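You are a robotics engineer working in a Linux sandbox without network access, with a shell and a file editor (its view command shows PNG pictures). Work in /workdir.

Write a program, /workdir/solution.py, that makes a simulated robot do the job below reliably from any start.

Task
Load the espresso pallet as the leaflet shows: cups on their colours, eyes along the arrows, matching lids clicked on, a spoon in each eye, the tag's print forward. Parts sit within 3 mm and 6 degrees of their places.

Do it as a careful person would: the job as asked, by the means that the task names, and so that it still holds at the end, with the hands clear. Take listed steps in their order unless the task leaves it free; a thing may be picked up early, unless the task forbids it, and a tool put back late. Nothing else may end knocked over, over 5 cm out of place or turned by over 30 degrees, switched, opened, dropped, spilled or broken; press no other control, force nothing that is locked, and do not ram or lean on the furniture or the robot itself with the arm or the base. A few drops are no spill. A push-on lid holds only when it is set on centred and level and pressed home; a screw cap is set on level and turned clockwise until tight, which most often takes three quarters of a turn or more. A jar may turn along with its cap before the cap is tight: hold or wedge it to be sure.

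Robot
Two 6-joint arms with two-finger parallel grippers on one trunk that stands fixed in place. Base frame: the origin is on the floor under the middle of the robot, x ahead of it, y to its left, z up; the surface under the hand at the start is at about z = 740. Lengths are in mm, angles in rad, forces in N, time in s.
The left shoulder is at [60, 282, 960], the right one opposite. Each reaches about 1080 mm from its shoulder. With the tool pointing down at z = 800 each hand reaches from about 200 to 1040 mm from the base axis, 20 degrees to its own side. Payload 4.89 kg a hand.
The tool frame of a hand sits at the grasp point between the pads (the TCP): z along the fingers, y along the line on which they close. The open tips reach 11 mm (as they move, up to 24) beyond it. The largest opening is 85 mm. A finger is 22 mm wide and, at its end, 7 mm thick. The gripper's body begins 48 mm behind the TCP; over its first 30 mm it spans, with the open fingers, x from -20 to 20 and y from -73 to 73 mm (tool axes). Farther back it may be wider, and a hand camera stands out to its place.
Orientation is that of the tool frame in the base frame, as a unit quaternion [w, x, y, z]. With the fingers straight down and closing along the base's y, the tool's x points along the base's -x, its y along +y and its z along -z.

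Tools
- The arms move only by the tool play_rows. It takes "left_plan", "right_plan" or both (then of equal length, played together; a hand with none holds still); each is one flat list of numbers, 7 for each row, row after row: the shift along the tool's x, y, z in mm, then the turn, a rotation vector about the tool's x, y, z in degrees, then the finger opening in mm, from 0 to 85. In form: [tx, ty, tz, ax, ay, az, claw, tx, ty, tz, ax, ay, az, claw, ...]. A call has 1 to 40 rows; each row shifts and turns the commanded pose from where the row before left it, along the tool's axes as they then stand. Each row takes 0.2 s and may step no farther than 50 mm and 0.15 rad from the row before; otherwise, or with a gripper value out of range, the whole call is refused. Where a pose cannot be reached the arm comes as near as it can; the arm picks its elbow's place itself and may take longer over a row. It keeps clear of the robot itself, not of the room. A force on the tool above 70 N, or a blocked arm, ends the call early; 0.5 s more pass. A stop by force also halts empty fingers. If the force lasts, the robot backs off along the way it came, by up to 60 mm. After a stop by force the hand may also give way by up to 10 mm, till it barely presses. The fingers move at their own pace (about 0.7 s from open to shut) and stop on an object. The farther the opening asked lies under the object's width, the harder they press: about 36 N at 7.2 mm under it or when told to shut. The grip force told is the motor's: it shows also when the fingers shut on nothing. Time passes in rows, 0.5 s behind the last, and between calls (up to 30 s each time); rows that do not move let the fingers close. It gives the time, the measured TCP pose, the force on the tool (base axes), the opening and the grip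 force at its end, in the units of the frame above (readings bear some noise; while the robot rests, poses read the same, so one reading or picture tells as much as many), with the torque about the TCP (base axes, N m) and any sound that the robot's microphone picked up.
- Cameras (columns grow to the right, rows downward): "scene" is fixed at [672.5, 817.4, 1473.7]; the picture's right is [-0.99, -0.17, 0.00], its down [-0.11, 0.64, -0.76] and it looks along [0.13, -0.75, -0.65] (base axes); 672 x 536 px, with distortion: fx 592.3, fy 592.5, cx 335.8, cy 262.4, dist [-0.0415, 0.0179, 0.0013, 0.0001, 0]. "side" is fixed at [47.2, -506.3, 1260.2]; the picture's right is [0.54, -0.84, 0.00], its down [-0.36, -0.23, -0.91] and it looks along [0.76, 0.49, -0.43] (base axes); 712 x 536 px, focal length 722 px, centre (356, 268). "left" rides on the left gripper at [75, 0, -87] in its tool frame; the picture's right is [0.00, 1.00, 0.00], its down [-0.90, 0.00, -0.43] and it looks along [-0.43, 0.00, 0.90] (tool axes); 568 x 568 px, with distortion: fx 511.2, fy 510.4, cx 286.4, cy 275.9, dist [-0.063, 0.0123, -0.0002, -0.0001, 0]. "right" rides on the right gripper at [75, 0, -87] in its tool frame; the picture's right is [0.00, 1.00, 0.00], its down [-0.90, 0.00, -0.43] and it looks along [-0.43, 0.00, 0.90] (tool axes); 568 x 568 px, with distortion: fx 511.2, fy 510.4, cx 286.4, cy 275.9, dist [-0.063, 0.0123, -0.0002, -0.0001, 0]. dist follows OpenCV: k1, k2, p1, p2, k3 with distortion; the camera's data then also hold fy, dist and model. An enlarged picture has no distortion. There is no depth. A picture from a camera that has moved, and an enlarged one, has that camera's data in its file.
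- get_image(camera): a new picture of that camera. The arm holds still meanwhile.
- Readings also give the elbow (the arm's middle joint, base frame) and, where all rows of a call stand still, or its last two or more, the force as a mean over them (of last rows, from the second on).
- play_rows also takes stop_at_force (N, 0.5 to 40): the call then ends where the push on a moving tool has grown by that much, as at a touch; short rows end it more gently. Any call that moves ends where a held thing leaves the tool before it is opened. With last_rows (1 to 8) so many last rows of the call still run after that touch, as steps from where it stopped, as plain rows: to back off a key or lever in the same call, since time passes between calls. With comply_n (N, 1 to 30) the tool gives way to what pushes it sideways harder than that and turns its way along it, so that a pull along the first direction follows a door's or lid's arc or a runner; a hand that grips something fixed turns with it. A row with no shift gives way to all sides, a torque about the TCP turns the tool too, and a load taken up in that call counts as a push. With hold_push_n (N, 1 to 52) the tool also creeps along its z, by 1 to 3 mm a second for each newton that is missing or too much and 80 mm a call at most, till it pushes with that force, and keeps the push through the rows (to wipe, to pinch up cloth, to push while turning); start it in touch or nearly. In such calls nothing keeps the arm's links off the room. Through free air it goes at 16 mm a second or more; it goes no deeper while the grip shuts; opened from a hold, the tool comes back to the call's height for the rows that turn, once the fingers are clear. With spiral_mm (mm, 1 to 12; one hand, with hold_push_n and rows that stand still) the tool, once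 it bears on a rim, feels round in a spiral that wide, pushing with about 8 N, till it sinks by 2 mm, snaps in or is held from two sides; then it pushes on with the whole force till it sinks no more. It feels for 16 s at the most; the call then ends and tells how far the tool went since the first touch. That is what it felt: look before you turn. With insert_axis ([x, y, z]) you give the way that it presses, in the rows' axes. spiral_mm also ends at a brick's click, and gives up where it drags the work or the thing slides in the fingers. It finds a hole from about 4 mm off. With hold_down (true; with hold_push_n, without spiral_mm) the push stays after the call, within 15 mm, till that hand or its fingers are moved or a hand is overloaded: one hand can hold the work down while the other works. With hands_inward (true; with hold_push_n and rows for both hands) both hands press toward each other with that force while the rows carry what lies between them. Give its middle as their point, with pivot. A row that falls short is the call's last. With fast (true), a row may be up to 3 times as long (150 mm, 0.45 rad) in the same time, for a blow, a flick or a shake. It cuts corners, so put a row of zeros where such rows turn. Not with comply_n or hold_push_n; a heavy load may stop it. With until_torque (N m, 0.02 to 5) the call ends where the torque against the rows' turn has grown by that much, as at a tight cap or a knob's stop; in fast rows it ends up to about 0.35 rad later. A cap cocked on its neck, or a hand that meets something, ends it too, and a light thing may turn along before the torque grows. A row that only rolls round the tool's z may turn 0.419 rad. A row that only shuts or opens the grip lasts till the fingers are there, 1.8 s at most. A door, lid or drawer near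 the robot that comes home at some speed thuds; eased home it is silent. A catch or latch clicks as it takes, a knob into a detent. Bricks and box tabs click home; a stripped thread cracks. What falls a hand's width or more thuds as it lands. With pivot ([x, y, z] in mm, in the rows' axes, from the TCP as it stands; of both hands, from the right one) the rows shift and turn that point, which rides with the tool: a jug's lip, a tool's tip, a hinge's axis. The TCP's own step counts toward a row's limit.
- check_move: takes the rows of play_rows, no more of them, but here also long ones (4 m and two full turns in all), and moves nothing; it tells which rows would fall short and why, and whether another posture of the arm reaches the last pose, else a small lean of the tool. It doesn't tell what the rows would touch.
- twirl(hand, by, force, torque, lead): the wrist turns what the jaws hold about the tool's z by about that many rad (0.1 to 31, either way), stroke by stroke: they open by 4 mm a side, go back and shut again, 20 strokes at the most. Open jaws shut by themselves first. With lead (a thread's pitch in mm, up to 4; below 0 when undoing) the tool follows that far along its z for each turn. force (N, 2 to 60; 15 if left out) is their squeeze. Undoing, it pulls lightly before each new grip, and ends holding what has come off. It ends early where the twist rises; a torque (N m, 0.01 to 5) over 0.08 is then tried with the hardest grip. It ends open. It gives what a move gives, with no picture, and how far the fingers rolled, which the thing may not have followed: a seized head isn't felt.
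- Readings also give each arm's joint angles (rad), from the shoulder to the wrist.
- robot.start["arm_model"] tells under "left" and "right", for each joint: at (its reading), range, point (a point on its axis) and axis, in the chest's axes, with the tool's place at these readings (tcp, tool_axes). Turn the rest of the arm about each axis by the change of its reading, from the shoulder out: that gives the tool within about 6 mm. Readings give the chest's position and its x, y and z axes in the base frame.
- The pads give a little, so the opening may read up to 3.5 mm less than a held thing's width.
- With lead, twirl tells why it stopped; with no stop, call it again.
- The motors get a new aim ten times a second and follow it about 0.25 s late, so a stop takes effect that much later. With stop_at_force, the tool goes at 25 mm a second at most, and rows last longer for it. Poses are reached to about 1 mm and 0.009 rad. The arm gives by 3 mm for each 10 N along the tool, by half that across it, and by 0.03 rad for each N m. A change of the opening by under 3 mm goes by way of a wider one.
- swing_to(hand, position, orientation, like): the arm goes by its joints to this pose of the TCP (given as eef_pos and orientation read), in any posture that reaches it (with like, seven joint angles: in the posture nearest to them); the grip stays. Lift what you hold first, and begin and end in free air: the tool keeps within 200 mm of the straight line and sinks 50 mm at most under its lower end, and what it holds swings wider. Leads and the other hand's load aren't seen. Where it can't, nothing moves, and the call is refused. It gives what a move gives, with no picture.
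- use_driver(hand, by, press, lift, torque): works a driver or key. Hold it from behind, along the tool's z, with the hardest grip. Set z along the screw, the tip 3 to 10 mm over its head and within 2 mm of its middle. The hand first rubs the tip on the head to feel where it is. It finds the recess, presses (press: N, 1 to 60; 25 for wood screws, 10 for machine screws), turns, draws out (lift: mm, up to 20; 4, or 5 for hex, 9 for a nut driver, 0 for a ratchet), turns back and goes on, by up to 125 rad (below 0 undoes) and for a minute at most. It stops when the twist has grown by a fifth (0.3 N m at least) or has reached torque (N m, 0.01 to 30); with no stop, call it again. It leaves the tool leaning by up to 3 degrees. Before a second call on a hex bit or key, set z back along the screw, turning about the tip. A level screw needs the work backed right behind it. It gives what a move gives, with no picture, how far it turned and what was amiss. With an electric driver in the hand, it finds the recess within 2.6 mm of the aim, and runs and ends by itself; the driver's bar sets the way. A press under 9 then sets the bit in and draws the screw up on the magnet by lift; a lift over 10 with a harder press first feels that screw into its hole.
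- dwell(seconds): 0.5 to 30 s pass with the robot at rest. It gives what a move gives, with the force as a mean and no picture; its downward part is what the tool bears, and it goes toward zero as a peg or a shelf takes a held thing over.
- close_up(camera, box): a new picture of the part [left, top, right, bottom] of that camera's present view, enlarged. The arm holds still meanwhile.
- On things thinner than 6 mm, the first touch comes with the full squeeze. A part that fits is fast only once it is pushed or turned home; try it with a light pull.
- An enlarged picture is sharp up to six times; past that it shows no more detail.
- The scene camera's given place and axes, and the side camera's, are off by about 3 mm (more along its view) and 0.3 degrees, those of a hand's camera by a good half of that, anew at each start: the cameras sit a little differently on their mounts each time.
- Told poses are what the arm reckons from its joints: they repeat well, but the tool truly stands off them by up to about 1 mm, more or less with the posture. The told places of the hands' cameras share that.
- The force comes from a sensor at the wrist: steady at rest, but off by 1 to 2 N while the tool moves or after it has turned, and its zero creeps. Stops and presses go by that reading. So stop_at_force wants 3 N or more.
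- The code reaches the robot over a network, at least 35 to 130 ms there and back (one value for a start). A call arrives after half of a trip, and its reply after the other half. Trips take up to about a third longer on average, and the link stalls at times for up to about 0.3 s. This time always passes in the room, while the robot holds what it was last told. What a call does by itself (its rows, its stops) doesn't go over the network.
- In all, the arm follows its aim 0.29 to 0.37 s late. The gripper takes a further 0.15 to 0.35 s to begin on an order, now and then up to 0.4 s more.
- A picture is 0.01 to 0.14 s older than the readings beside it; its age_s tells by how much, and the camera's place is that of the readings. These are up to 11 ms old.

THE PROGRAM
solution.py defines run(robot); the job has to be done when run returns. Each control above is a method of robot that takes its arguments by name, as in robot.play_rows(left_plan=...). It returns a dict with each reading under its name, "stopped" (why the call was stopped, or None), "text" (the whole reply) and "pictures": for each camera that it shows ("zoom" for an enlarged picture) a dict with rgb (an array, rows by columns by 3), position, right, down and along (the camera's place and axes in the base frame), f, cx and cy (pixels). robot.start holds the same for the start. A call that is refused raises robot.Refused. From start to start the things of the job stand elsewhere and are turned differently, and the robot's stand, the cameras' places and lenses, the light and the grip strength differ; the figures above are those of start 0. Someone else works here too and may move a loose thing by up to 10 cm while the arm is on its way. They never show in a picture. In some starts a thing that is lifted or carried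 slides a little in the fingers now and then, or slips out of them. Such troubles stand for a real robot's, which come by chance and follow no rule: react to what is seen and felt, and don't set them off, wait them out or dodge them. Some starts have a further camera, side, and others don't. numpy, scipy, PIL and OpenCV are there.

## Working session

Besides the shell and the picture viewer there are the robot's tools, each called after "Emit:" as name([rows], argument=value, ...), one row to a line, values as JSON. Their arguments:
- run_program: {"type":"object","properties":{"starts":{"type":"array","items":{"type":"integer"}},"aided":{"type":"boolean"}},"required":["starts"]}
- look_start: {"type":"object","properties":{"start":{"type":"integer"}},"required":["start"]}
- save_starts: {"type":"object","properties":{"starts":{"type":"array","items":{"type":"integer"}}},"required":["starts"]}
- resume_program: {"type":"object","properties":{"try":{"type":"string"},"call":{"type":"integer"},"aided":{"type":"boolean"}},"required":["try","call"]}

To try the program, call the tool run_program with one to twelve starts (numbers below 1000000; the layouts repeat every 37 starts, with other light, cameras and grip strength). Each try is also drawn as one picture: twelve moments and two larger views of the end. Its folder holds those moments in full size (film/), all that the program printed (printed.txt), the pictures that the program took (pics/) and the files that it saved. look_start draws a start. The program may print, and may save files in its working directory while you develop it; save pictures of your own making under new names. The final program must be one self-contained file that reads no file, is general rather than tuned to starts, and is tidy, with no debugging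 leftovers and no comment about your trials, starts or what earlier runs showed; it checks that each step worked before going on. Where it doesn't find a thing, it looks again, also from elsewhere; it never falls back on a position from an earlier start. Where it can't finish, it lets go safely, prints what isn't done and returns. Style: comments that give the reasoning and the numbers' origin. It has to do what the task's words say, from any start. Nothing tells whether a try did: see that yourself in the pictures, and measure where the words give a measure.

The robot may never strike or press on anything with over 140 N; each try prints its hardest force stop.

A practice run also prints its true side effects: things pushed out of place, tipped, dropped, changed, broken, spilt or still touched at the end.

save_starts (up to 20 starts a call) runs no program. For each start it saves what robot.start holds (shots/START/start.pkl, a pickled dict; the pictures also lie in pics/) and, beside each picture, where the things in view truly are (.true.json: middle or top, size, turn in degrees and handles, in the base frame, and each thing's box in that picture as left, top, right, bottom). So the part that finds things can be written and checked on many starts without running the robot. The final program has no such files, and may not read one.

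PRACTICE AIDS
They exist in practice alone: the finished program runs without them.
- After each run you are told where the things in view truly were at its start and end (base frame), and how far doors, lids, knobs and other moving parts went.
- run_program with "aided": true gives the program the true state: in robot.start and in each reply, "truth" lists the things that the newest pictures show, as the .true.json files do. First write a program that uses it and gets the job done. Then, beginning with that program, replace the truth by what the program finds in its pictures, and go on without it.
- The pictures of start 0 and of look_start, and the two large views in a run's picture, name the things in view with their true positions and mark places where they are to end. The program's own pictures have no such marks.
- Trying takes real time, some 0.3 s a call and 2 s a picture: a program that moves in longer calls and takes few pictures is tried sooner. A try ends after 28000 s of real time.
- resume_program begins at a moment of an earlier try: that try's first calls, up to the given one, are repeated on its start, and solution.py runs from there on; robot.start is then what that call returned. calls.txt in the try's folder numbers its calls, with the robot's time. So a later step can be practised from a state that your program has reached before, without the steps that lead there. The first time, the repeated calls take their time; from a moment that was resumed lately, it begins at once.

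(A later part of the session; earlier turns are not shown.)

```bash
cd /workdir && sed -n 1,360p dev/p6_acting.py
```

```text
# ---------------------------------------------------------------- moving an arm

class Setback(Exception):
    """A step didn't work; the part is looked at again and the step is repeated."""


class Arm:
    """One arm with its camera. aim is the commanded pose, from which all rows are counted."""

    def __init__(self, robot, hand):
        self.robot, self.hand, self.side = robot, hand, SIDES[hand]
        self.reading, self.claw = robot.start, 85.0
        self.aim = self.measured()
        self.mount, self.mount_share = np.eye(4), 0.6
        self.calibrate(robot.start["pictures"][hand])
        self.rest = rest_pose(self.side)
        self.part = self.grip = None
        self.snapped = False

    def calibrate(self, picture):
        """Keep the camera's mount from the picture that has shown the open fingertips best."""
        if self.width() > 84.5 and self.mount_share < 0.93:
            share, mount = camera_mount(picture)
            if share > self.mount_share:
                self.mount, self.mount_share = mount, share

    def measured(self):
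        w, x, y, z = self.reading[self.hand + "_orientation"]
        return pose(self.reading[self.hand + "_eef_pos"],
                    Rotation.from_quat([x, y, z, w]).as_matrix())

    def resting(self):
        return length((self.aim - self.rest)[:3, 3]) < 30

    def width(self):
        return self.reading[self.hand + "_width"]

    def holds(self):
        """Whether the part is between the fingers; the pads may give by 3.5 mm."""
        return self.part is not None and (
            max(self.grip.width - 3.6, 0.8) < self.width() < self.grip.width + 2.5)

    def play(self, tools, claw=None, step=46.0, **options):
        """Go through these poses in rows of at most step mm. Tells whether a touch ended it."""
        self.claw = self.claw if claw is None else claw
        poses = [self.aim]
        for tool in tools:
            last, change = poses[-1], inv(poses[-1]) @ tool
            count = int(max(length(change[:3, 3]) / step, length(rotation_vector(change)) / 0.145))
            poses += [blend(last, tool, (k + 1) / (count + 1)) for k in range(count + 1)]
        for first in range(0, len(poses) - 1, 40):
            batch = poses[first:first + 41]
            changes = [inv(a) @ b for a, b in zip(batch, batch[1:])]
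            rows = [float(value) for change in changes for value in (
                *change[:3, 3], *np.degrees(rotation_vector(change)), self.claw)]
            try:
                self.reading = self.robot.play_rows(**{self.hand + "_plan": rows}, **options)
            except self.robot.Refused as why:
                raise Setback(why) from why
            self.aim = batch[-1]
            self.snapped |= "snap" in self.reading.get("heard", "")
            if why := self.reading["stopped"]:
                self.aim = self.measured()
                if "as much as was asked" not in why:
                    raise Setback(why)
                # After a touch the aim lies on the row's line, as far along as the tool got.
                way = unit(batch[-1][:3, 3] - batch[0][:3, 3])
                self.aim = pose(way * (way @ (self.aim - batch[0])[:3, 3])) @ batch[0]
                return True
        return False

    def lag(self):
        """What to add to an aim: friction keeps the joints up to 3 mm behind, alike nearby."""
        return self.aim @ inv(self.measured())

    def reach(self, tool):
        """Go to a pose nearby, in free air, to within 0.3 mm."""
        for _ in range(3):
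            self.play([self.lag() @ tool], step=15)
            if length(apply(inv(tool) @ self.measured(), 50 * Z) - 50 * Z) < 0.3:
                break

    def lower(self, tool, force, slowly=5.0):
        """Go on down to a pose, the last mm slowly, till a touch. Gives the height that is left."""
        above = self.measured()[2, 3] - tool[2, 3]
        heights = np.concatenate([np.arange(above - 4.5, slowly, -4.5), np.arange(slowly, -0.1, -1)])
        self.play([self.lag() @ raised(tool, height) for height in heights[heights < max(above, 0.5)]],
                  stop_at_force=force)
        return self.measured()[2, 3] - tool[2, 3]

    def ease(self):
        """Stop pressing down, but stay in place."""
        self.play([raised(self.aim, (self.measured() - self.aim)[2, 3])])

    def wrench(self):
        return np.array([self.reading[self.hand + name]
                         for name in ("_wrist_force", "_wrist_torque")], float)

    def set_claw(self, claw):
        self.play([self.aim], claw)

    def look(self, point=None, size=None):
        """A new picture; with a point, an enlarged one of size mm round it."""
        if point is None:
            picture = self.robot.get_image(camera=self.hand)["pictures"][self.hand]
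            self.calibrate(picture)
        else:
            lens = self.robot.start["pictures"][self.hand]
            p = apply(inv(self.aim @ CAMERA), point)
            half, side = lens["f"] * size / 2 / p[2], len(lens["rgb"])
            centre = np.clip(lens["f"] * p[:2] / p[2] + (lens["cx"], lens["cy"]), half, side - half)
            box = [int(value) for value in np.clip([*(centre - half), *(centre + half)], 0, side)]
            picture = self.robot.close_up(camera=self.hand, box=box)["pictures"]["zoom"]
        return View(picture, min(self.width(), 85), self.mount)


# ---------------------------------------------------------------- the job

# Where to look for cups and lids, in the pallet's frame: the usual places first.
SURVEY = [(-105, 240), (95, 310), (-105, -240), (95, -310), (-130, 0), (-80, 430), (-80, -430),
          (220, 400), (220, -400), (110, 90), (110, -90)]


FALL_SURVEY = [(-140, 0), (-120, 220), (-120, -220), (50, 170), (50, -170), (150, 0), (0, 380), (0, -380)]


class Job:
    def __init__(self, robot):
        self.arms = {hand: Arm(robot, hand) for hand in SIDES}
        self.bench = None

    # ---- getting about

    def other(self, arm):
        return self.arms["right" if arm.hand == "left" else "left"]

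    def travel(self, arm, tool, claw=None, meet=False):
        """Take a hand to a pose by a free way. The other goes to its rest, unless they meet."""
        other = self.other(arm)
        if not meet and tool is not arm.rest and not other.resting():
            self.travel(other, other.rest)
        solids = as_solids(arm_balls(other.side, other.aim, other.claw), other.aim, other.claw)
        if self.bench:
            solids += self.bench.obstacles(arm.part) + self.bench.floors
        load = arm.part and as_balls(apply(inv(arm.grip.tool), skin(arm.part.kind)))
        opening = arm.grip.width if arm.part else max(arm.width(), claw or 0)
        # Spoons aren't carried over the loaded cups, since no hand fits down between those.
        spoon = arm.part and arm.part.kind == "spoon"
        via = self.bench.way_round(arm.aim[:3, 3], tool[:3, 3]) if spoon else ()
        # A cup on the board is 70 mm tall. Staying above that also clears one that has been moved.
        way = route(arm.side, arm.aim, tool, min(opening, 85), load, solids,
                    PLATE_HEIGHT + TABLE_TOP + 70, via)
        if way is None:
            raise Setback("there is no free way for the hand")
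        arm.play(way, claw)
        if length((arm.measured() - tool)[:3, 3]) > 7:
            arm.aim = arm.measured()
            raise Setback("the hand fell short of its pose")

    def approach(self, arm, tool, height, claw=None):
        """Go to stand above a pose, and note it: should the step fail again, plans will avoid it."""
        self.bench.tried.append((arm.side, tool))
        self.travel(arm, raised(tool, height), claw)

    def view_of(self, point, distance, pitch, aside=0):
        """Look at a point with the arm that is better placed for it."""
        solids = self.bench.obstacles() + self.bench.floors if self.bench else []
        # An arm that is out already keeps the work up to 60 mm across the middle.
        for arm in sorted(self.arms.values(), key=lambda arm: 120 * arm.resting() - arm.side * point[1]):
            for tool in viewpoints(arm.side, point, distance, pitch, aside):
                if clearance(arm_balls(arm.side, tool, 85), solids) > 20:
                    self.travel(arm, tool, 85)
                    return arm.look()
        raise Setback("the place can't be looked at")

    # ---- finding

    def find_bench(self):
        for x, y in ((850, 0), (750, 250), (750, -250), (1000, 200), (1000, -200), (650, 0)):
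            pallet = find_pallet(self.view_of(np.array([x, y, PLATE_HEIGHT]), 620, 12))
            if pallet is not None:
                break
        else:
            raise Setback("the pallet isn't to be seen")
        bench = Bench(pallet)
        for aside in (0, 15, -15):
            view = self.view_of(apply(pallet, (250, 0, 70)), 700, 32, aside)
            bench.leaflet = find_leaflet(view, bench)
            if bench.leaflet is not None:
                break
        else:
            raise Setback("the leaflet's stand isn't to be seen")
        self.bench = bench
        closer = find_pallet(self.view_of(apply(pallet, (-15, 0, 0)), 330, 0))
        self.bench = Bench(pallet if closer is None else closer)
        self.bench.leaflet = bench.leaflet

    def search(self, first=()):
        """Look for all cups and lids whose places are unknown: at the first places, then all over."""
        bench = self.bench
        best = {part: 0.33 for part in bench.parts if part.kind in ATTITUDES and part.frame is None}
        places = [*first, *(apply(bench.pallet, (x, y, 0)) for x, y in SURVEY)]
        for aside in (0, 35, -35):
            for place in places:
                # True finds score 0.4 to 0.95, the cloths and half-hidden parts less than 0.5.
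                if all(sure > (0.52 if aside == 0 else 0.33) for sure in best.values()):
                    return
                view = self.view_of(place, 480, 18, aside)
                for colour in {part.colour for part in best}:
                    for sure, part, frame in spot(view, bench, colour):
                        if sure > best.get(part, 1):
                            best[part], part.frame, part.eye_seen = sure, frame, False

    def search_fallen(self, part):
        """Look for a spoon or the tag: where it was lost, then farther off and from other sides."""
        bench, others = self.bench, self.bench.obstacles(part)
        places = sorted((apply(bench.pallet, (x, y, 0)) for x, y in FALL_SURVEY),
                        key=lambda place: length(place - part.last))
        looks = [(part.last, 0, 0), (part.last, 30, 50), (part.last, 30, -50)] + [
            (place, pitch, aside) for pitch, aside in ((0, 0), (30, 50), (30, -50)) for place in places]
        for place, pitch, aside in looks:
            view = self.view_of(place, 320, pitch, aside)
            # True finds score 0.3 to 0.9 and shadows up to 0.35, so a second picture decides.
            sure, frame = spot_fallen(view, bench, part, place + grid([0, -90, 90], [0, -90, 90], [0]))
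            finds = [(sure, frame, view.eye)]
            # It may also just have dropped into a slot.
            for slot in bench.goals(part) + bench.stops(part, None):
                if part.missed is None or length(slot[:3, 3] - part.missed) > 5:
                    frame, share = refit(view, part, slot, [1, 1, 0.5, 1, 1, 2], 2, others)
                    finds.append((share - 0.42, frame, None))
            for sure, frame, eye in sorted(finds, key=lambda find: -find[0])[:2]:
                if sure > 0.27:
                    part.frame, part.seen_from = frame, eye
                    aside = best_side(bench, part, view.eye)
                    if self.track(self.view_of(part.middle(), 220, 30, aside), part):
                        return

    def track(self, view, part):
        """Bring a part's pose up to date from a near picture. Tells whether it is still there."""
        bench, others = self.bench, self.bench.obstacles(part)
        if part.seen_from is not None:
            share, frame = refind_fallen(view, bench, part)
            part.seen_from = view.eye
            if part.kind == "tag" and share > 0:
                frame = read_tag(view, frame)
        elif part.kind == "spoon":
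            # It shows little but its edge, so its slot tells best where it is.
            frame, share = refit(view, part, in_slot(view, bench, part, part.frame),
                                 [0.1, 0.3, 0.5, 0.5, 0.2, 2], 2, others)
        elif part.kind == "tag":
            frame, share = see_tag(view, bench)
        elif bench.gap_below(part.kind, part.frame) > 5:
            frame, share = refit(view, part, part.frame, [2, 2, 1.5, 3, 3, 3], 4, others)
        else:
            frame, share = settle(view, bench, part, part.frame, others)
        if share < 0.42 and part.kind in ATTITUDES:
            finds = [find for find in spot(view, bench, part.colour) if find[1] is part]
            share, _, frame = max(finds, key=lambda find: find[0], default=(0, None, None))
            part.eye_seen = False
        # In its slot a spoon or the tag is near dark edges, which part of any outline finds.
        if share < (0.35 if part.kind in ATTITUDES else 0.42 if part.seen_from is None else 0.26):
            part.missed = part.frame[:3, 3]
            part.lose()
            return False
        if part.kind == "cup":
            turned, seen = turn_to_eye(view, frame, others)
            if seen or not part.eye_seen:
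                frame, part.eye_seen = turned, seen
        part.frame = frame
        return True

    def inspect(self, view, part):
        """Look at a part that was just put down, and measure it against what it sits in."""
        bench = self.bench
        if not self.track(view, part):
            raise Setback("it isn't where it was put")
        if part.kind in ("cup", "tag"):
            seat, seen = bench.pallet, fit_pallet(view, bench, bench.loose_solids())
        else:
            cup, lid = bench.cups[part.colour], bench.lids[part.colour]
            seat = cup.frame
            seen, _ = fit_lidded(view, cup, lid, bench.obstacles(cup, lid))
        part.frame = seat @ inv(seen) @ part.frame

    def locate(self, part):
        """Make sure that a part's pose is known, and for a cup try to see its eye."""
        if part.frame is None and part.kind in FALLEN:
            self.search_fallen(part)
        elif part.frame is None:
            self.search([] if part.last is None else [part.last])
        for aside in (0, 60):
            if part.frame is not None and part.kind == "cup" and not part.eye_seen:
                self.track(self.view_of(part.middle(), 230, 0, aside), part)
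        if part.frame is None:
            raise Setback("it isn't to be seen")

    # ---- picking and placing

    def plan(self, part):
        # A spoon has 17 degrees of play in its holder, so the fingers may twist it a little.
        for twist in (0, 11, -11) if part.kind == "spoon" else (0,):
            start = part.frame @ turn(Z, twist)
            if move := plan_move(self.bench, part, start):
                return move, turn(Z, twist)
        raise Setback("no grip leads to its place")

    def pick(self, part):
        """Take a part, after a last look from right above it. Gives the planned move."""
        move, twist = self.plan(part)
        arm, grip, planned = self.arms[move.hand], move.grip, part.frame
        self.approach(arm, planned @ twist @ grip.tool, HOVER, grip.opening)
        if not self.track(arm.look(), part):
            raise Setback("it is no longer where it was")
        frame = part.frame @ twist
        tool, change = frame @ grip.tool, inv(planned) @ part.frame
        if (length(change[:3, 3]) > 12 or length(rotation_vector(change)) > 0.2
                or posture(arm.side, tool)[2] < 0.2 or np.isinf(crowding(
                    self.bench, part, frame, arm.hand, grip, self.bench.obstacles(part), 1))):
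            raise Setback("it lies otherwise than it seemed")
        arm.play([arm.lag() @ raised(tool, HOVER - 14)])
        if arm.lower(tool, 6, slowly=2) > 2.5:
            raise Setback("the fingers met something")
        arm.set_claw(0)
        self.lift(arm, part, grip)
        return move

    def lift(self, arm, part, grip, step=(0, 0, 0)):
        """Check that the shut fingers hold the part, and that they still do once it is lifted."""
        frame, arm.part, arm.grip = part.frame, part, grip
        part.lose()
        if not arm.holds():
            part.missed = frame[:3, 3]
            raise Setback("the fingers missed it")
        arm.play([pose(step) @ raised(arm.aim, height) for height in (2, HOVER)[not any(step):]], step=20)
        if not arm.holds():
            part.frame = frame
            raise Setback("it slipped out as it was lifted")
        part.missed = part.seen_from = None

    def pick_up(self, part):
        """Take up a fallen spoon or tag. It is only 2 to 3 mm thick, so the tips feel for the floor."""
        bench = self.bench
        choice = plan_floor_grip(bench, part)
        if choice is None:
            raise Setback("the fingers have no room where it lies")
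        arm, where, grip = self.arms[choice[0]], choice[1], floor_grip(bench, part, *choice[1:])
        planned = part.frame @ grip.tool
        self.approach(arm, planned, HOVER, grip.opening)
        if not self.track(arm.look(), part):
            raise Setback("it is no longer where it was")
        grip = floor_grip(bench, part, *choice[1:])
        tool = part.frame @ grip.tool
        change = inv(planned) @ tool
        if (length(change[:3, 3]) > 15 or length(rotation_vector(change)) > 0.25 or np.isinf(
                grip.cost + crowding(bench, part, part.frame, arm.hand, grip, bench.obstacles(part), 1))):
            raise Setback("it lies otherwise than it seemed")
        arm.play([arm.lag() @ raised(tool, height) for height in (HOVER - 14, 18)], step=20)
        # The tips move forward as they close.
        closing = tip_depth(grip.width) - tip_depth(grip.opening)
```

```bash
cd /workdir && sed -n 361,700p dev/p6_acting.py; cat dev/debug.py dev/drops.py
```

```text
        if arm.lower(raised(tool, -4 - closing), 3, slowly=7) > 8:
            raise Setback("the fingers met something")
        # Tips that hit so low an edge at full speed may ride up on it.
        arm.play([raised(arm.aim, closing - 1)], grip.width + 3)
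        arm.set_claw(0)
        # A spoon that lies on its edge is less than half as wide.
        on_edge = part.kind == "spoon" and 0.8 < arm.width() < 0.5 * grip.width
        tool = squared(inv(part.frame) @ arm.measured(), where.point, Y if on_edge else where.axis)
        self.lift(arm, part, grip._replace(tool=tool, width=round(arm.width()) if on_edge else grip.width),
                  bench.way_out(part))

    def hand_over(self, giver):
        """Pass a part to the other hand, which takes it by its top as it would take it standing."""
        part, taker = giver.part, self.other(giver)
        self.measure_hold(giver.look(), giver)
        plan = plan_meeting(self.bench, part, giver.hand, giver.grip)
        if plan is None:
            return self.set_aside(giver)
        tool, grip = plan
        self.travel(giver, tool)
        held = giver.measured() @ inv(giver.grip.tool)
        self.travel(taker, backed(held @ grip.tool, STAND_OFF), grip.opening, meet=True)
        try:
            taker.play([backed(held @ grip.tool, 45)], step=25)
            view = taker.look(apply(held, MIDDLES[part.kind]), 100)
            frame, share = see_offered(view, part, giver.measured(), giver.grip)
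            giver.grip = giver.grip._replace(tool=inv(frame) @ giver.measured())
            grip = min((other for other in GRIPS[part.kind]),
                       key=lambda other: length(rotation_vector(inv(view.tool) @ frame @ other.tool)))
            if share < 0.4 or not hands_clear(giver.grip, grip):
                raise Setback("it isn't held out as it seemed")
            taker.reach(backed(frame @ grip.tool, 30))
            if taker.play([taker.lag() @ frame @ grip.tool], step=4, stop_at_force=5):
                raise Setback("the other hand met something")
            taker.set_claw(0)
            taker.part, taker.grip = part, grip
            if not taker.holds():
                taker.part = None
                raise Setback("the other hand missed it")
            giver.part = None
        finally:
            empty = taker if giver.part else giver
            empty.set_claw(empty.grip.opening if empty is giver else grip.opening)
            empty.play([backed(empty.aim, STAND_OFF)], step=20)

    def measure_hold(self, view, arm):
        """See how the part really sits between the fingers. The pads centre it across them."""
        part, held = arm.part, view.tool @ inv(arm.grip.tool)
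        doubt = {"cup": [3, 0.6, 2, 2, 5, 2], "lid": [3, 0.4, 2, 1, 4, 1],
                 "spoon": [0.1, 0.3, 0, 0.7, 0, 0], "tag": [1.5, 0.3, 1.5, 0.7, 3, 2]}[part.kind]
        if abs(arm.grip.tool[2, 2]) < 0.7 and part.kind in FALLEN:
            doubt = [3, 0.3, 2, 2, 3, 1]
        frame, share = refit(view, part, held, doubt, 3.5, axes=view.tool)
        if share < 0.6:
            # It may have slid: search farther.
            slid = refit(view, part, held, np.multiply(doubt, [3, 1, 4, 1, 3, 1]), 10, axes=view.tool)
            frame, share = slid if slid[1] > share + 0.08 else (frame, share)
        if part.kind == "cup":
            turned, seen = turn_to_eye(view, frame, ())
            if seen:
                frame, part.eye_seen = turned, True
        arm.grip = arm.grip._replace(tool=inv(frame) @ view.tool)
        return part.solids(frame)

    def aim_at(self, view, part, move, held):
        """A move's end as this view has it. It shows the part too, so the camera's errors cancel."""
        bench = self.bench
        if part.kind == "spoon":
            return raised(in_slot(view, bench, part, move.end, held), move.final * DROP["spoon"])
        if not move.final:
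            return move.end
        if part.kind == "lid":
            cup = bench.cups[part.colour]
            frame, share, count = fit(view, cup_outline(cup.colour), cup.frame, [1.5, 1.5, 0, 0, 0, 0], 3,
                                      own=SHAPES["cup"], others=bench.obstacles(cup) + held)
            # A leaning hand's lid may hide the whole cup; then the pallet has to do.
            if count > 25 and share > 0.4:
                return frame @ inv(cup.frame) @ move.end
            if count > 60 and share < 0.25:
                cup.lose()
                raise Setback("its cup isn't in its place")
        return fit_pallet(view, bench, bench.loose_solids() + held) @ inv(bench.pallet) @ move.end

    def carry(self, arm, move):
        """Bring the held part over the end of its move. Gives that end as it is seen from there."""
        part = arm.part
        self.approach(arm, move.end @ arm.grip.tool, HOVER - 10)
        view = arm.look()
        end = self.aim_at(view, part, move, self.measure_hold(view, arm))
        tool = end @ arm.grip.tool
        _, _, elbow, _, _, roll = posture(arm.side, tool)
        if (length(rotation_vector(inv(arm.aim) @ tool)) > 0.2 or elbow < 0.2 or abs(roll) > 3.03
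                or np.isinf(crowding(self.bench, part, end, arm.hand, arm.grip,
                                     self.bench.obstacles(part), 0))):
            raise Setback("it sits otherwise in the hand than it seemed")
        return end

    def put_down(self, arm, end):
        """Lower a cup or lid till it all but stands; pressed down, it would twist as it is let go."""
        tool = raised(end @ arm.grip.tool, 0.5)
        arm.play([arm.lag() @ raised(tool, 24)])
        left = arm.lower(tool, 4, slowly=4)
        if left > 5:
            arm.play([raised(tool, HOVER - 10)])
            raise Setback("it met something on its way down")
        if arm.reading["stopped"]:
            arm.play([raised(arm.aim, 1.2)])

    def press_lid(self, arm, end):
        """Set the lid on its cup and press till it clicks, or till it slides in the fingers.

        It rests 2 mm above its seat and clicks at 11 to 16 N; the grip bears 11 to 25 N. If it
        is 1 mm or more off the middle, its skirt lands on the rim, 8 mm up.
        """
        tool = end @ arm.grip.tool
        arm.play([arm.lag() @ raised(tool, 18)])
        arm.snapped = False
        arm.lower(raised(tool, 2), 3, slowly=8)
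        zero = arm.wrench()
        for _ in range(16):
            arm.play([raised(arm.aim, -3.5)], step=1.8)
            force, torque = arm.wrench() - zero
            above = arm.measured()[2, 3] - tool[2, 3]
            if arm.snapped or above < -3.5 or (force[2] > 21 and above < 4):
                arm.part.clicked = arm.snapped
                return arm.ease()
            if force[2] > 21:
                break
            if force[2] > 3 and above > 5:
                # The torque tells on which side it has landed; that is the way to the middle.
                contact = arm.measured()[:3, 3] + 1000 * np.cross(force, torque) / (force @ force)
                way = unit((contact - end[:3, 3])[:2])
                lifted = raised(arm.aim, above + 3 + tool[2, 3] - arm.aim[2, 3])
                arm.play([lifted, shift(*way, 0) @ lifted])
        arm.play([raised(tool, HOVER - 10)], step=10)
        raise Setback("it doesn't go over the rim")

    def press_home(self, lid):
        """Press a lid that sits on its cup with the shut fingers, which needs no friction."""
        hand, press = plan_press(self.bench, lid)
        arm, tool = self.arms[hand], lid.frame @ press
        self.approach(arm, tool, HOVER, 0)
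        arm.snapped = False
        arm.lower(raised(tool, 2), 3)
        zero = arm.wrench()[0, 2]
        for _ in range(12):
            if not arm.snapped and arm.wrench()[0, 2] - zero < 28:
                arm.play([raised(arm.aim, -3)], step=1.5)
        # A lid that bears 28 N at the height of its seat was home already.
        seat = self.bench.goals(lid)[0] @ press
        lid.clicked = arm.snapped or abs(arm.measured()[2, 3] - seat[2, 3]) < 1
        arm.play([raised(tool, HOVER)], 70, step=15)
        self.inspect(arm.look(), lid)

    def insert(self, arm, move, end):
        """Thread a spoon or the tag into its slot, aiming anew from just above the mouth."""
        part = arm.part
        depth = SLOT.high[2] if part.kind == "tag" else SPOON_HANG - move.final * DROP["spoon"]
        # A cup would tip under a push on its eye; the other slots are firm and may rub a little.
        force = 3 if part.kind == "spoon" and move.final else 7
        # The tag's black edge doesn't show against the slot's mouth, so it is looked at higher up.
        rise = depth + (6 if part.kind == "spoon" else 26)
        # One picture can't tell a slide along the fingers from one across them, so later tries
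        # feel to either side.
        for aside in (0, 0, 2.2, -2.2):
            arm.play([arm.lag() @ raised(end @ arm.grip.tool, rise + more) for more in (6, 0)], step=15)
            view = arm.look(end[:3, 3] + (rise + 6) * Z, 100)
            held = self.measure_hold(view, arm)
            end = self.aim_at(view, part, move, held)
            tool = end @ shift(aside, 0, 0) @ arm.grip.tool
            arm.reach(raised(tool, depth + 3))
            if arm.lower(raised(tool, depth - 5), force, slowly=9) < 1.5:
                if arm.lower(tool, force + 4, slowly=1) < depth / 3:
                    return end
        raise Setback("it doesn't go into its slot")

    def true_up(self, arm):
        """Lid and spoon may turn the light cup. Turn it back by the spoon that is in its eye."""
        bench, spoon = self.bench, arm.part
        for _ in range(3):
            view = arm.look()
            held = spoon.solids(view.tool @ inv(arm.grip.tool))
            cup, seen = see_eye(view, bench, spoon.colour, held)
            place = fit_pallet(view, bench, bench.loose_solids() + held) @ ring_place(spoon.colour)
            off = apply(inv(place) @ cup, EYE_SLOT * X)[1]
            if not seen or abs(off) < 1.2:
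                return
            arm.reach(pose(-np.clip(off, -4, 4) * place[:3, 1]) @ arm.measured())

    def release(self, arm, end):
        part, opening = arm.part, arm.grip.opening
        arm.part = None
        part.frame = end
        self.bench.tried.clear()
        arm.set_claw(opening if part.kind != "spoon" else 12)
        arm.play([raised(arm.aim, HOVER)], step=15)

    def set_aside(self, arm):
        """Put the held part down on a free spot, turned as it is."""
        part, frame = arm.part, arm.aim @ inv(arm.grip.tool)
        ends = [self.bench.set_down(part.kind, pose(spot - frame[:3, 3]) @ frame)
                for spot in self.bench.free_spots(part)]
        if not ends:
            raise Setback("there is no free spot for it")
        end = min(ends, key=lambda end: strain(arm.side, end @ arm.grip.tool))
        self.travel(arm, raised(end @ arm.grip.tool, HOVER - 10))
        self.put_down(arm, end)
        self.release(arm, end)
        if part.kind in FALLEN:
            part.lose()

    def advance(self, part):
        """Make one move with a part, to its place or to a stop on the way, and look at it."""
        arm = next((arm for arm in self.arms.values() if arm.part), None)
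        if arm is None:
            self.locate(part)
            if self.in_place(part):
                return
            if part.kind in FALLEN and tilt(part.frame) > 35:
                return self.pick_up(part)
            if part.kind == "lid" and np.less(self.bench.misfit(part), (4.5, 6)).all():
                return self.press_home(part)
            move = self.pick(part)
            arm = self.arms[move.hand]
        elif arm.part is not part:
            return self.set_aside(arm)
        else:
            move = plan_move(self.bench, part, arm.aim @ inv(arm.grip.tool), (arm.hand, arm.grip))
            if move is None:
                return self.hand_over(arm)
        end = self.carry(arm, move)
        if part.kind in ("spoon", "tag"):
            end = raised(self.insert(arm, move, end), -move.final * DROP.get(part.kind, 0))
            if part.kind == "spoon" and move.final:
                self.true_up(arm)
        elif part.kind == "lid" and move.final:
            self.press_lid(arm, end)
        else:
            self.put_down(arm, end)
        self.release(arm, end)
        arm.set_claw(70)
        self.inspect(arm.look(), part)

    def in_place(self, part):
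        """Whether it was last seen in its place, with a margin on the task's 3 mm and 6 degrees."""
        far, turned = self.bench.misfit(part)
        if part.kind == "cup":
            return far < 2.2 and turned < 3 and part.eye_seen
        return far < 3 and turned < 4.5 and (part.clicked or part.kind != "lid")

    def recover(self):
        """After a setback: note what has slipped out, and lift the hands clear of the work."""
        for arm in self.arms.values():
            if arm.part and not arm.holds():
                part, arm.part = arm.part, None
                part.last, part.eye_seen = arm.aim[:3, 3] * (1, 1, 0) + PLATE_HEIGHT * Z, False
                arm.set_claw(arm.grip.opening)
            if arm.aim[2, 3] < PLATE_HEIGHT + 110:
                arm.play([within_reach(arm.side, raised(arm.aim, 40))], step=15)

    def open_steps(self):
        """The parts that aren't in their places, in the leaflet's order."""
        bench = self.bench
        order = [parts[colour] for row in (("blue", "orange"), ("red", "yellow"))
                 for parts in (bench.cups, bench.lids) for colour in row]
        return [part for part in order + bench.spoons + [bench.tag] if not self.in_place(part)]

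    def load(self):
        """Work on the first open step till none is left. A toppled cup takes up to four moves."""
        tries, troubled = collections.Counter(), False
        while parts := self.open_steps():
            tries[parts[0]] += 1
            if tries[parts[0]] > 16:
                raise Setback(f"the {parts[0]} can't be brought to its place")
            try:
                if troubled:
                    self.recover()
                troubled = False
                self.advance(parts[0])
            except Setback as why:
                print(f"{parts[0]}: {why}; trying again")
                troubled = True

    def review(self):
        """Look the loaded pallet over, since a later step may have upset an earlier one."""
        bench = self.bench
        unseen = [*bench.lids.values(), *bench.spoons, bench.tag]
        for y, aside in ((60, -30), (-60, 30), (0, 0), (70, 40), (-70, -40)):
            view = self.view_of(apply(bench.pallet, (-10, y, 45)), 260, 25, aside)
            unseen = [part for part in unseen if refit(view, part, part.frame, [2, 2, 1, 1, 1, 1], 3,
                                                       bench.obstacles(part))[1] < 0.45]
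            if not unseen:
                return
        for part in unseen:
            part.lose()

    def do(self):
        self.find_bench()
        self.search()
        self.load()
        self.review()
        self.load()

    def let_go(self, arm):
        """Put down what a hand still holds: on a free spot, or else on what is below it."""
        try:
            self.set_aside(arm)
        except Setback:
            if arm.holds():
                arm.lower(raised(arm.aim, PLATE_HEIGHT + TABLE_TOP - arm.aim[2, 3]), 3)
            arm.part = None
            arm.set_claw(arm.grip.opening)
            arm.play([raised(arm.aim, HOVER)], step=15)

    def withdraw(self):
        """Leave the bench with empty hands, whatever has gone before."""
        with contextlib.suppress(Setback):
            self.recover()
        for arm in self.arms.values():
            with contextlib.suppress(Setback):
                if arm.part:
                    self.let_go(arm)
                self.travel(arm, arm.rest)


def run(robot):
    job = Job(robot)
    try:
        job.do()
    except Setback as why:
        missing = ", ".join(map(str, job.open_steps())) if job.bench else "all parts"
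        print(f"Not done: {why}. Still to be loaded: {missing}.")
    job.withdraw()


# ================================================================ DEBUG (development only)
import pickle, time, traceback
np.set_printoptions(precision=1, suppress=True, linewidth=200)
LOG = open("log.txt", "w")
STATE = {"call": 0, "t": 0.0, "truth": [], "ctx": [], "views": []}
def note(*a):
    LOG.write(f"[{STATE['call']:3d} {STATE['t']:5.1f}] " + " ".join(str(x) for x in a) + "\n"); LOG.flush()
def brief(f):
    return "None" if f is None else f"{f[:3, 3]} h{heading(f):.1f} T{tilt(f):.1f}"
class Spy:
    def __init__(self, robot):
        self._r, self.start, self.Refused = robot, robot.start, robot.Refused
    def __getattr__(self, name):
        def call(**k):
            rep = getattr(self._r, name)(**k)
            STATE["call"] += 1; STATE["t"] = rep.get("t", STATE["t"])
            if "truth" in rep and rep.get("pictures"): STATE["truth"] = rep["truth"]
            if name == "play_rows":
                h = "left" if "left_plan" in k else "right"
                rows = np.array(k[h + "_plan"]).reshape(-1, 7)
                opts = {a: b for a, b in k.items() if not a.endswith("_plan")}
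                note("   play", h[0], len(rows), "claw", rows[-1, 6], opts or "", "->", np.array(rep[h + "_eef_pos"]), "Tq", np.array(rep[h + "_wrist_torque"]) * 100, "w", rep[h + "_width"], "F", np.array(rep[h + "_wrist_force"]), (rep["stopped"] or "")[:110], ("HEARD " + rep["heard"]) if "heard" in rep else "")
            return rep
        return call
TN = {"cup": "espresso cup", "lid": "espresso lid", "spoon": "tasting spoon", "tag": "batch tag"}
def versus(kind, f):
    if f is None: return ""
    c = apply(f, (9, 0, 31) if kind == "cup" else MIDDLES[kind])
    ts = [t for t in STATE["truth"] if t["name"] == TN[kind]]
    if not ts: return ""
    t = min(ts, key=lambda t: length(np.array(t["centre"]) - c))
    off = {"cup": 0, "lid": 0, "spoon": 90, "tag": 90}[kind]
    return f"| err {c - t['centre']} yaw {(heading(f) - t['yaw'] - off + 180) % 360 - 180:.1f} trueT {t['tilt']}"
def wrap(cls, name, after=None, before=None):
    old = getattr(cls, name)
    def new(self, *a, **k):
        if before: before(self, *a, **k)
        r = old(self, *a, **k)
        if after: after(self, r, *a, **k)
        return r
    setattr(cls, name, new)
def looked(self, view, *a, **k):
    view.call = STATE["call"]
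    b = STATE["job"].bench
    STATE["views"].append(dict(call=STATE["call"], hand=self.hand, opening=min(self.width(), 85), mount=self.mount, zoom=bool(a), truth=STATE["truth"], held=self.part and (str(self.part), self.grip),
        bench=b and dict(pallet=b.pallet, leaflet=b.leaflet, parts={str(p): dict(vars(p)) for p in b.parts})))
    if self.part: STATE["views"][-1]["held"] = (str(self.part), tuple(self.grip))
    pickle.dump(STATE["views"], open("views.pkl", "wb"))
wrap(Arm, "look", looked)
wrap(Job, "__init__", lambda s, r, *a: (STATE.update(job=s), note("mounts", [x.mount[:3, 3] for x in s.arms.values()])))
wrap(Job, "find_bench", lambda s, r: note("pallet", brief(s.bench.pallet), "leaflet", brief(s.bench.leaflet)))
wrap(Job, "search", lambda s, r, *a: note("searched; missing", [str(p) for p in s.bench.parts if p.frame is None]))
wrap(Job, "track", lambda s, r, v, p: note("track", p, r, brief(p.frame), "eye" if p.eye_seen else "", "share %.2f" % STATE.get("share", 0), versus(p.kind, p.frame), "misfit", np.array(s.bench.misfit(p)) if s.bench.misfit(p)[0] < 20 else ""))
wrap(Job, "plan", lambda s, r, p: note("PLAN", p, r[0].hand, "final" if r[0].final else "stop", brief(r[0].end), "lean %.0f/%.0f" % (180 - tilt(p.frame @ r[0].grip.tool), 180 - tilt(r[0].end @ r[0].grip.tool)), "cost", r[0].grip.cost))
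def held_after(s, r, v, arm):
    f = v.tool @ inv(arm.grip.tool); d = inv(v.tool) @ f @ STATE["grip0"]
    m = np.array(MIDDLES[arm.part.kind]); mv = apply(inv(arm.grip.tool), m) - apply(inv(STATE["grip0"]), m)
    note("hold", arm.part, "moved", mv, np.degrees(rotation_vector(d)), "share %.2f" % STATE.get("share", 0), versus(arm.part.kind, f))
wrap(Job, "measure_hold", held_after, lambda s, v, arm: STATE.update(grip0=arm.grip.tool))
wrap(Job, "aim_at", lambda s, r, v, p, m, h: note("goal", p, "shift", (r - m.end)[:3, 3], "turn %.1f" % heading(r @ inv(m.end)), versus("cup", r @ inv(m.end) @ s.bench.cups[p.colour].frame) if p.kind in ("lid", "spoon") and m.final else ""))
wrap(Job, "inspect", lambda s, r, v, p: note("INSPECT", p, np.array(s.bench.misfit(p)), "ok" if s.in_place(p) else "NOT OK"))
wrap(Arm, "lower", lambda s, r, t, *a, **k: note("   lowered: off", (s.measured() - t)[:3, 3], "lag before", STATE["lag"]), lambda s, *a, **k: STATE.update(lag=(s.measured() - s.aim)[:3, 3]))
wrap(Job, "hand_over", lambda s, r, a: note("HANDED", s.other(a).part, "w", s.other(a).width()))
def spy_on(name, show):
    old = globals()[name]
    def new(*a, **k):
        t0 = time.process_time(); r = old(*a, **k); note(name, show(r, *a), "cpu %.1f" % (time.process_time() - t0)); return r
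    globals()[name] = new
spy_on("spot_fallen", lambda r, v, b, p, pts: f"{p} {r[0]:.2f} {brief(r[1])} {versus(p.kind, r[1])}")
spy_on("refind_fallen", lambda r, v, b, p: f"{p} {r[0]:.2f} {brief(r[1])} {versus(p.kind, r[1])}")
spy_on("plan_floor_grip", lambda r, *a: r and (r[0], *r[1], *r[2:]))
spy_on("plan_meeting", lambda r, *a: r and brief(r[0]))
spy_on("see_offered", lambda r, v, p, t, g: f"share {r[1]:.2f} moved {brief(g.tool @ inv(t) @ r[0])} {versus(p.kind, r[0])}")
spy_on("camera_mount", lambda r, *a: f"{r[0]:.2f} {r[1][:3, 3]}")
spy_on("see_eye", lambda r, v, b, c, *a: f"{r[1]} {brief(r[0])} {versus('cup', r[0])}")
_refit = refit
def refit(*a, **k):
    r = _refit(*a, **k); STATE["share"] = r[1]; return r
_print = print
def print(*a):
    note("PRINT", *a)
    if a != STATE.get("said"): _print(f"[{STATE['call']}]", *[str(x).replace("; trying again", "")[:90] for x in a])
    STATE["said"] = a
STATES = []
def snapshot(job):
    b = job.bench
    if b is None: return
    STATES.append(dict(call=STATE["call"], mounts={h: a.mount for h, a in job.arms.items()}, pallet=b.pallet, leaflet=b.leaflet, parts={str(p): dict(vars(p)) for p in b.parts}))
    pickle.dump(STATES, open("states.pkl", "wb"))
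wrap(Job, "recover", lambda s, r, *a: snapshot(s))
def before_advance(s, p):
    if STATE.get("cur") is not p: snapshot(s); note("LOAD", p)
    STATE["cur"] = p
wrap(Job, "advance", None, before_advance)
SKIP = set()
_open, _load = Job.open_steps, Job.load
Job.open_steps = lambda s: [p for p in _open(s) if p not in SKIP and not (p.kind in ("lid", "spoon") and s.bench.cups[p.colour] in SKIP)]
def load(self):
    while True:
        try:
            return _load(self)
        except Setback as why:
            print("FAILED", why); SKIP.add(self.open_steps()[0]); self.withdraw()
Job.load = load
_review = Job.review
def review(self):
    if SKIP: return
    global refit
    old = refit
    def refit(v, p, *a, **k):
        r = old(v, p, *a, **k); note("review", p, "%.2f" % r[1]); return r
    try: _review(self)
    finally: refit = old
Job.review = review
_run = run
def run(robot):
    try:
        _run(Spy(robot))
    except Exception:
        note(traceback.format_exc()); raise
    finally:
        _print("calls", STATE["call"], "t", STATE["t"], "cpu", round(time.process_time()))

# forced drops (practice only)
def start_drops(robot):
    rng = np.random.default_rng(int(robot.start["pictures"]["left"]["rgb"].astype(int).sum()) + DROP_SEED)
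    names = [f"{c} {k}" for k in DROP_KINDS if k != "tag" for c in RINGS] + ["tag"] * ("tag" in DROP_KINDS) * 2
    STATE["drops"] = set(rng.choice(names, DROP_COUNT, replace=False)); STATE["rng"] = rng
_getattr = Spy.__getattr__
def dropping(self, name):
    call = _getattr(self, name)
    if name != "play_rows": return call
    def play(**k):
        if "drops" not in STATE: start_drops(self)
        h = "left" if "left_plan" in k else "right"
        arm = STATE["job"].arms[h]; rows = np.array(k[h + "_plan"]).reshape(-1, 7)
        if arm.part and str(arm.part) in STATE["drops"] and len(rows) >= 7 and len(k) == 1:
            STATE["drops"].discard(str(arm.part))
            n = int(STATE["rng"].integers(0, len(rows) - 1))
            rows = np.vstack([rows, [[0] * 7] * 3])[:n + 3]; rows[n:, 6] = min(arm.grip.width + 9, 85)
            rep = dict(call(**{h + "_plan": [float(x) for x in rows.ravel()]}))
            rep["stopped"] = f"FORCED DROP row {n}"
            return rep
        return call(**k)
    return play
Spy.__getattr__ = dropping
```

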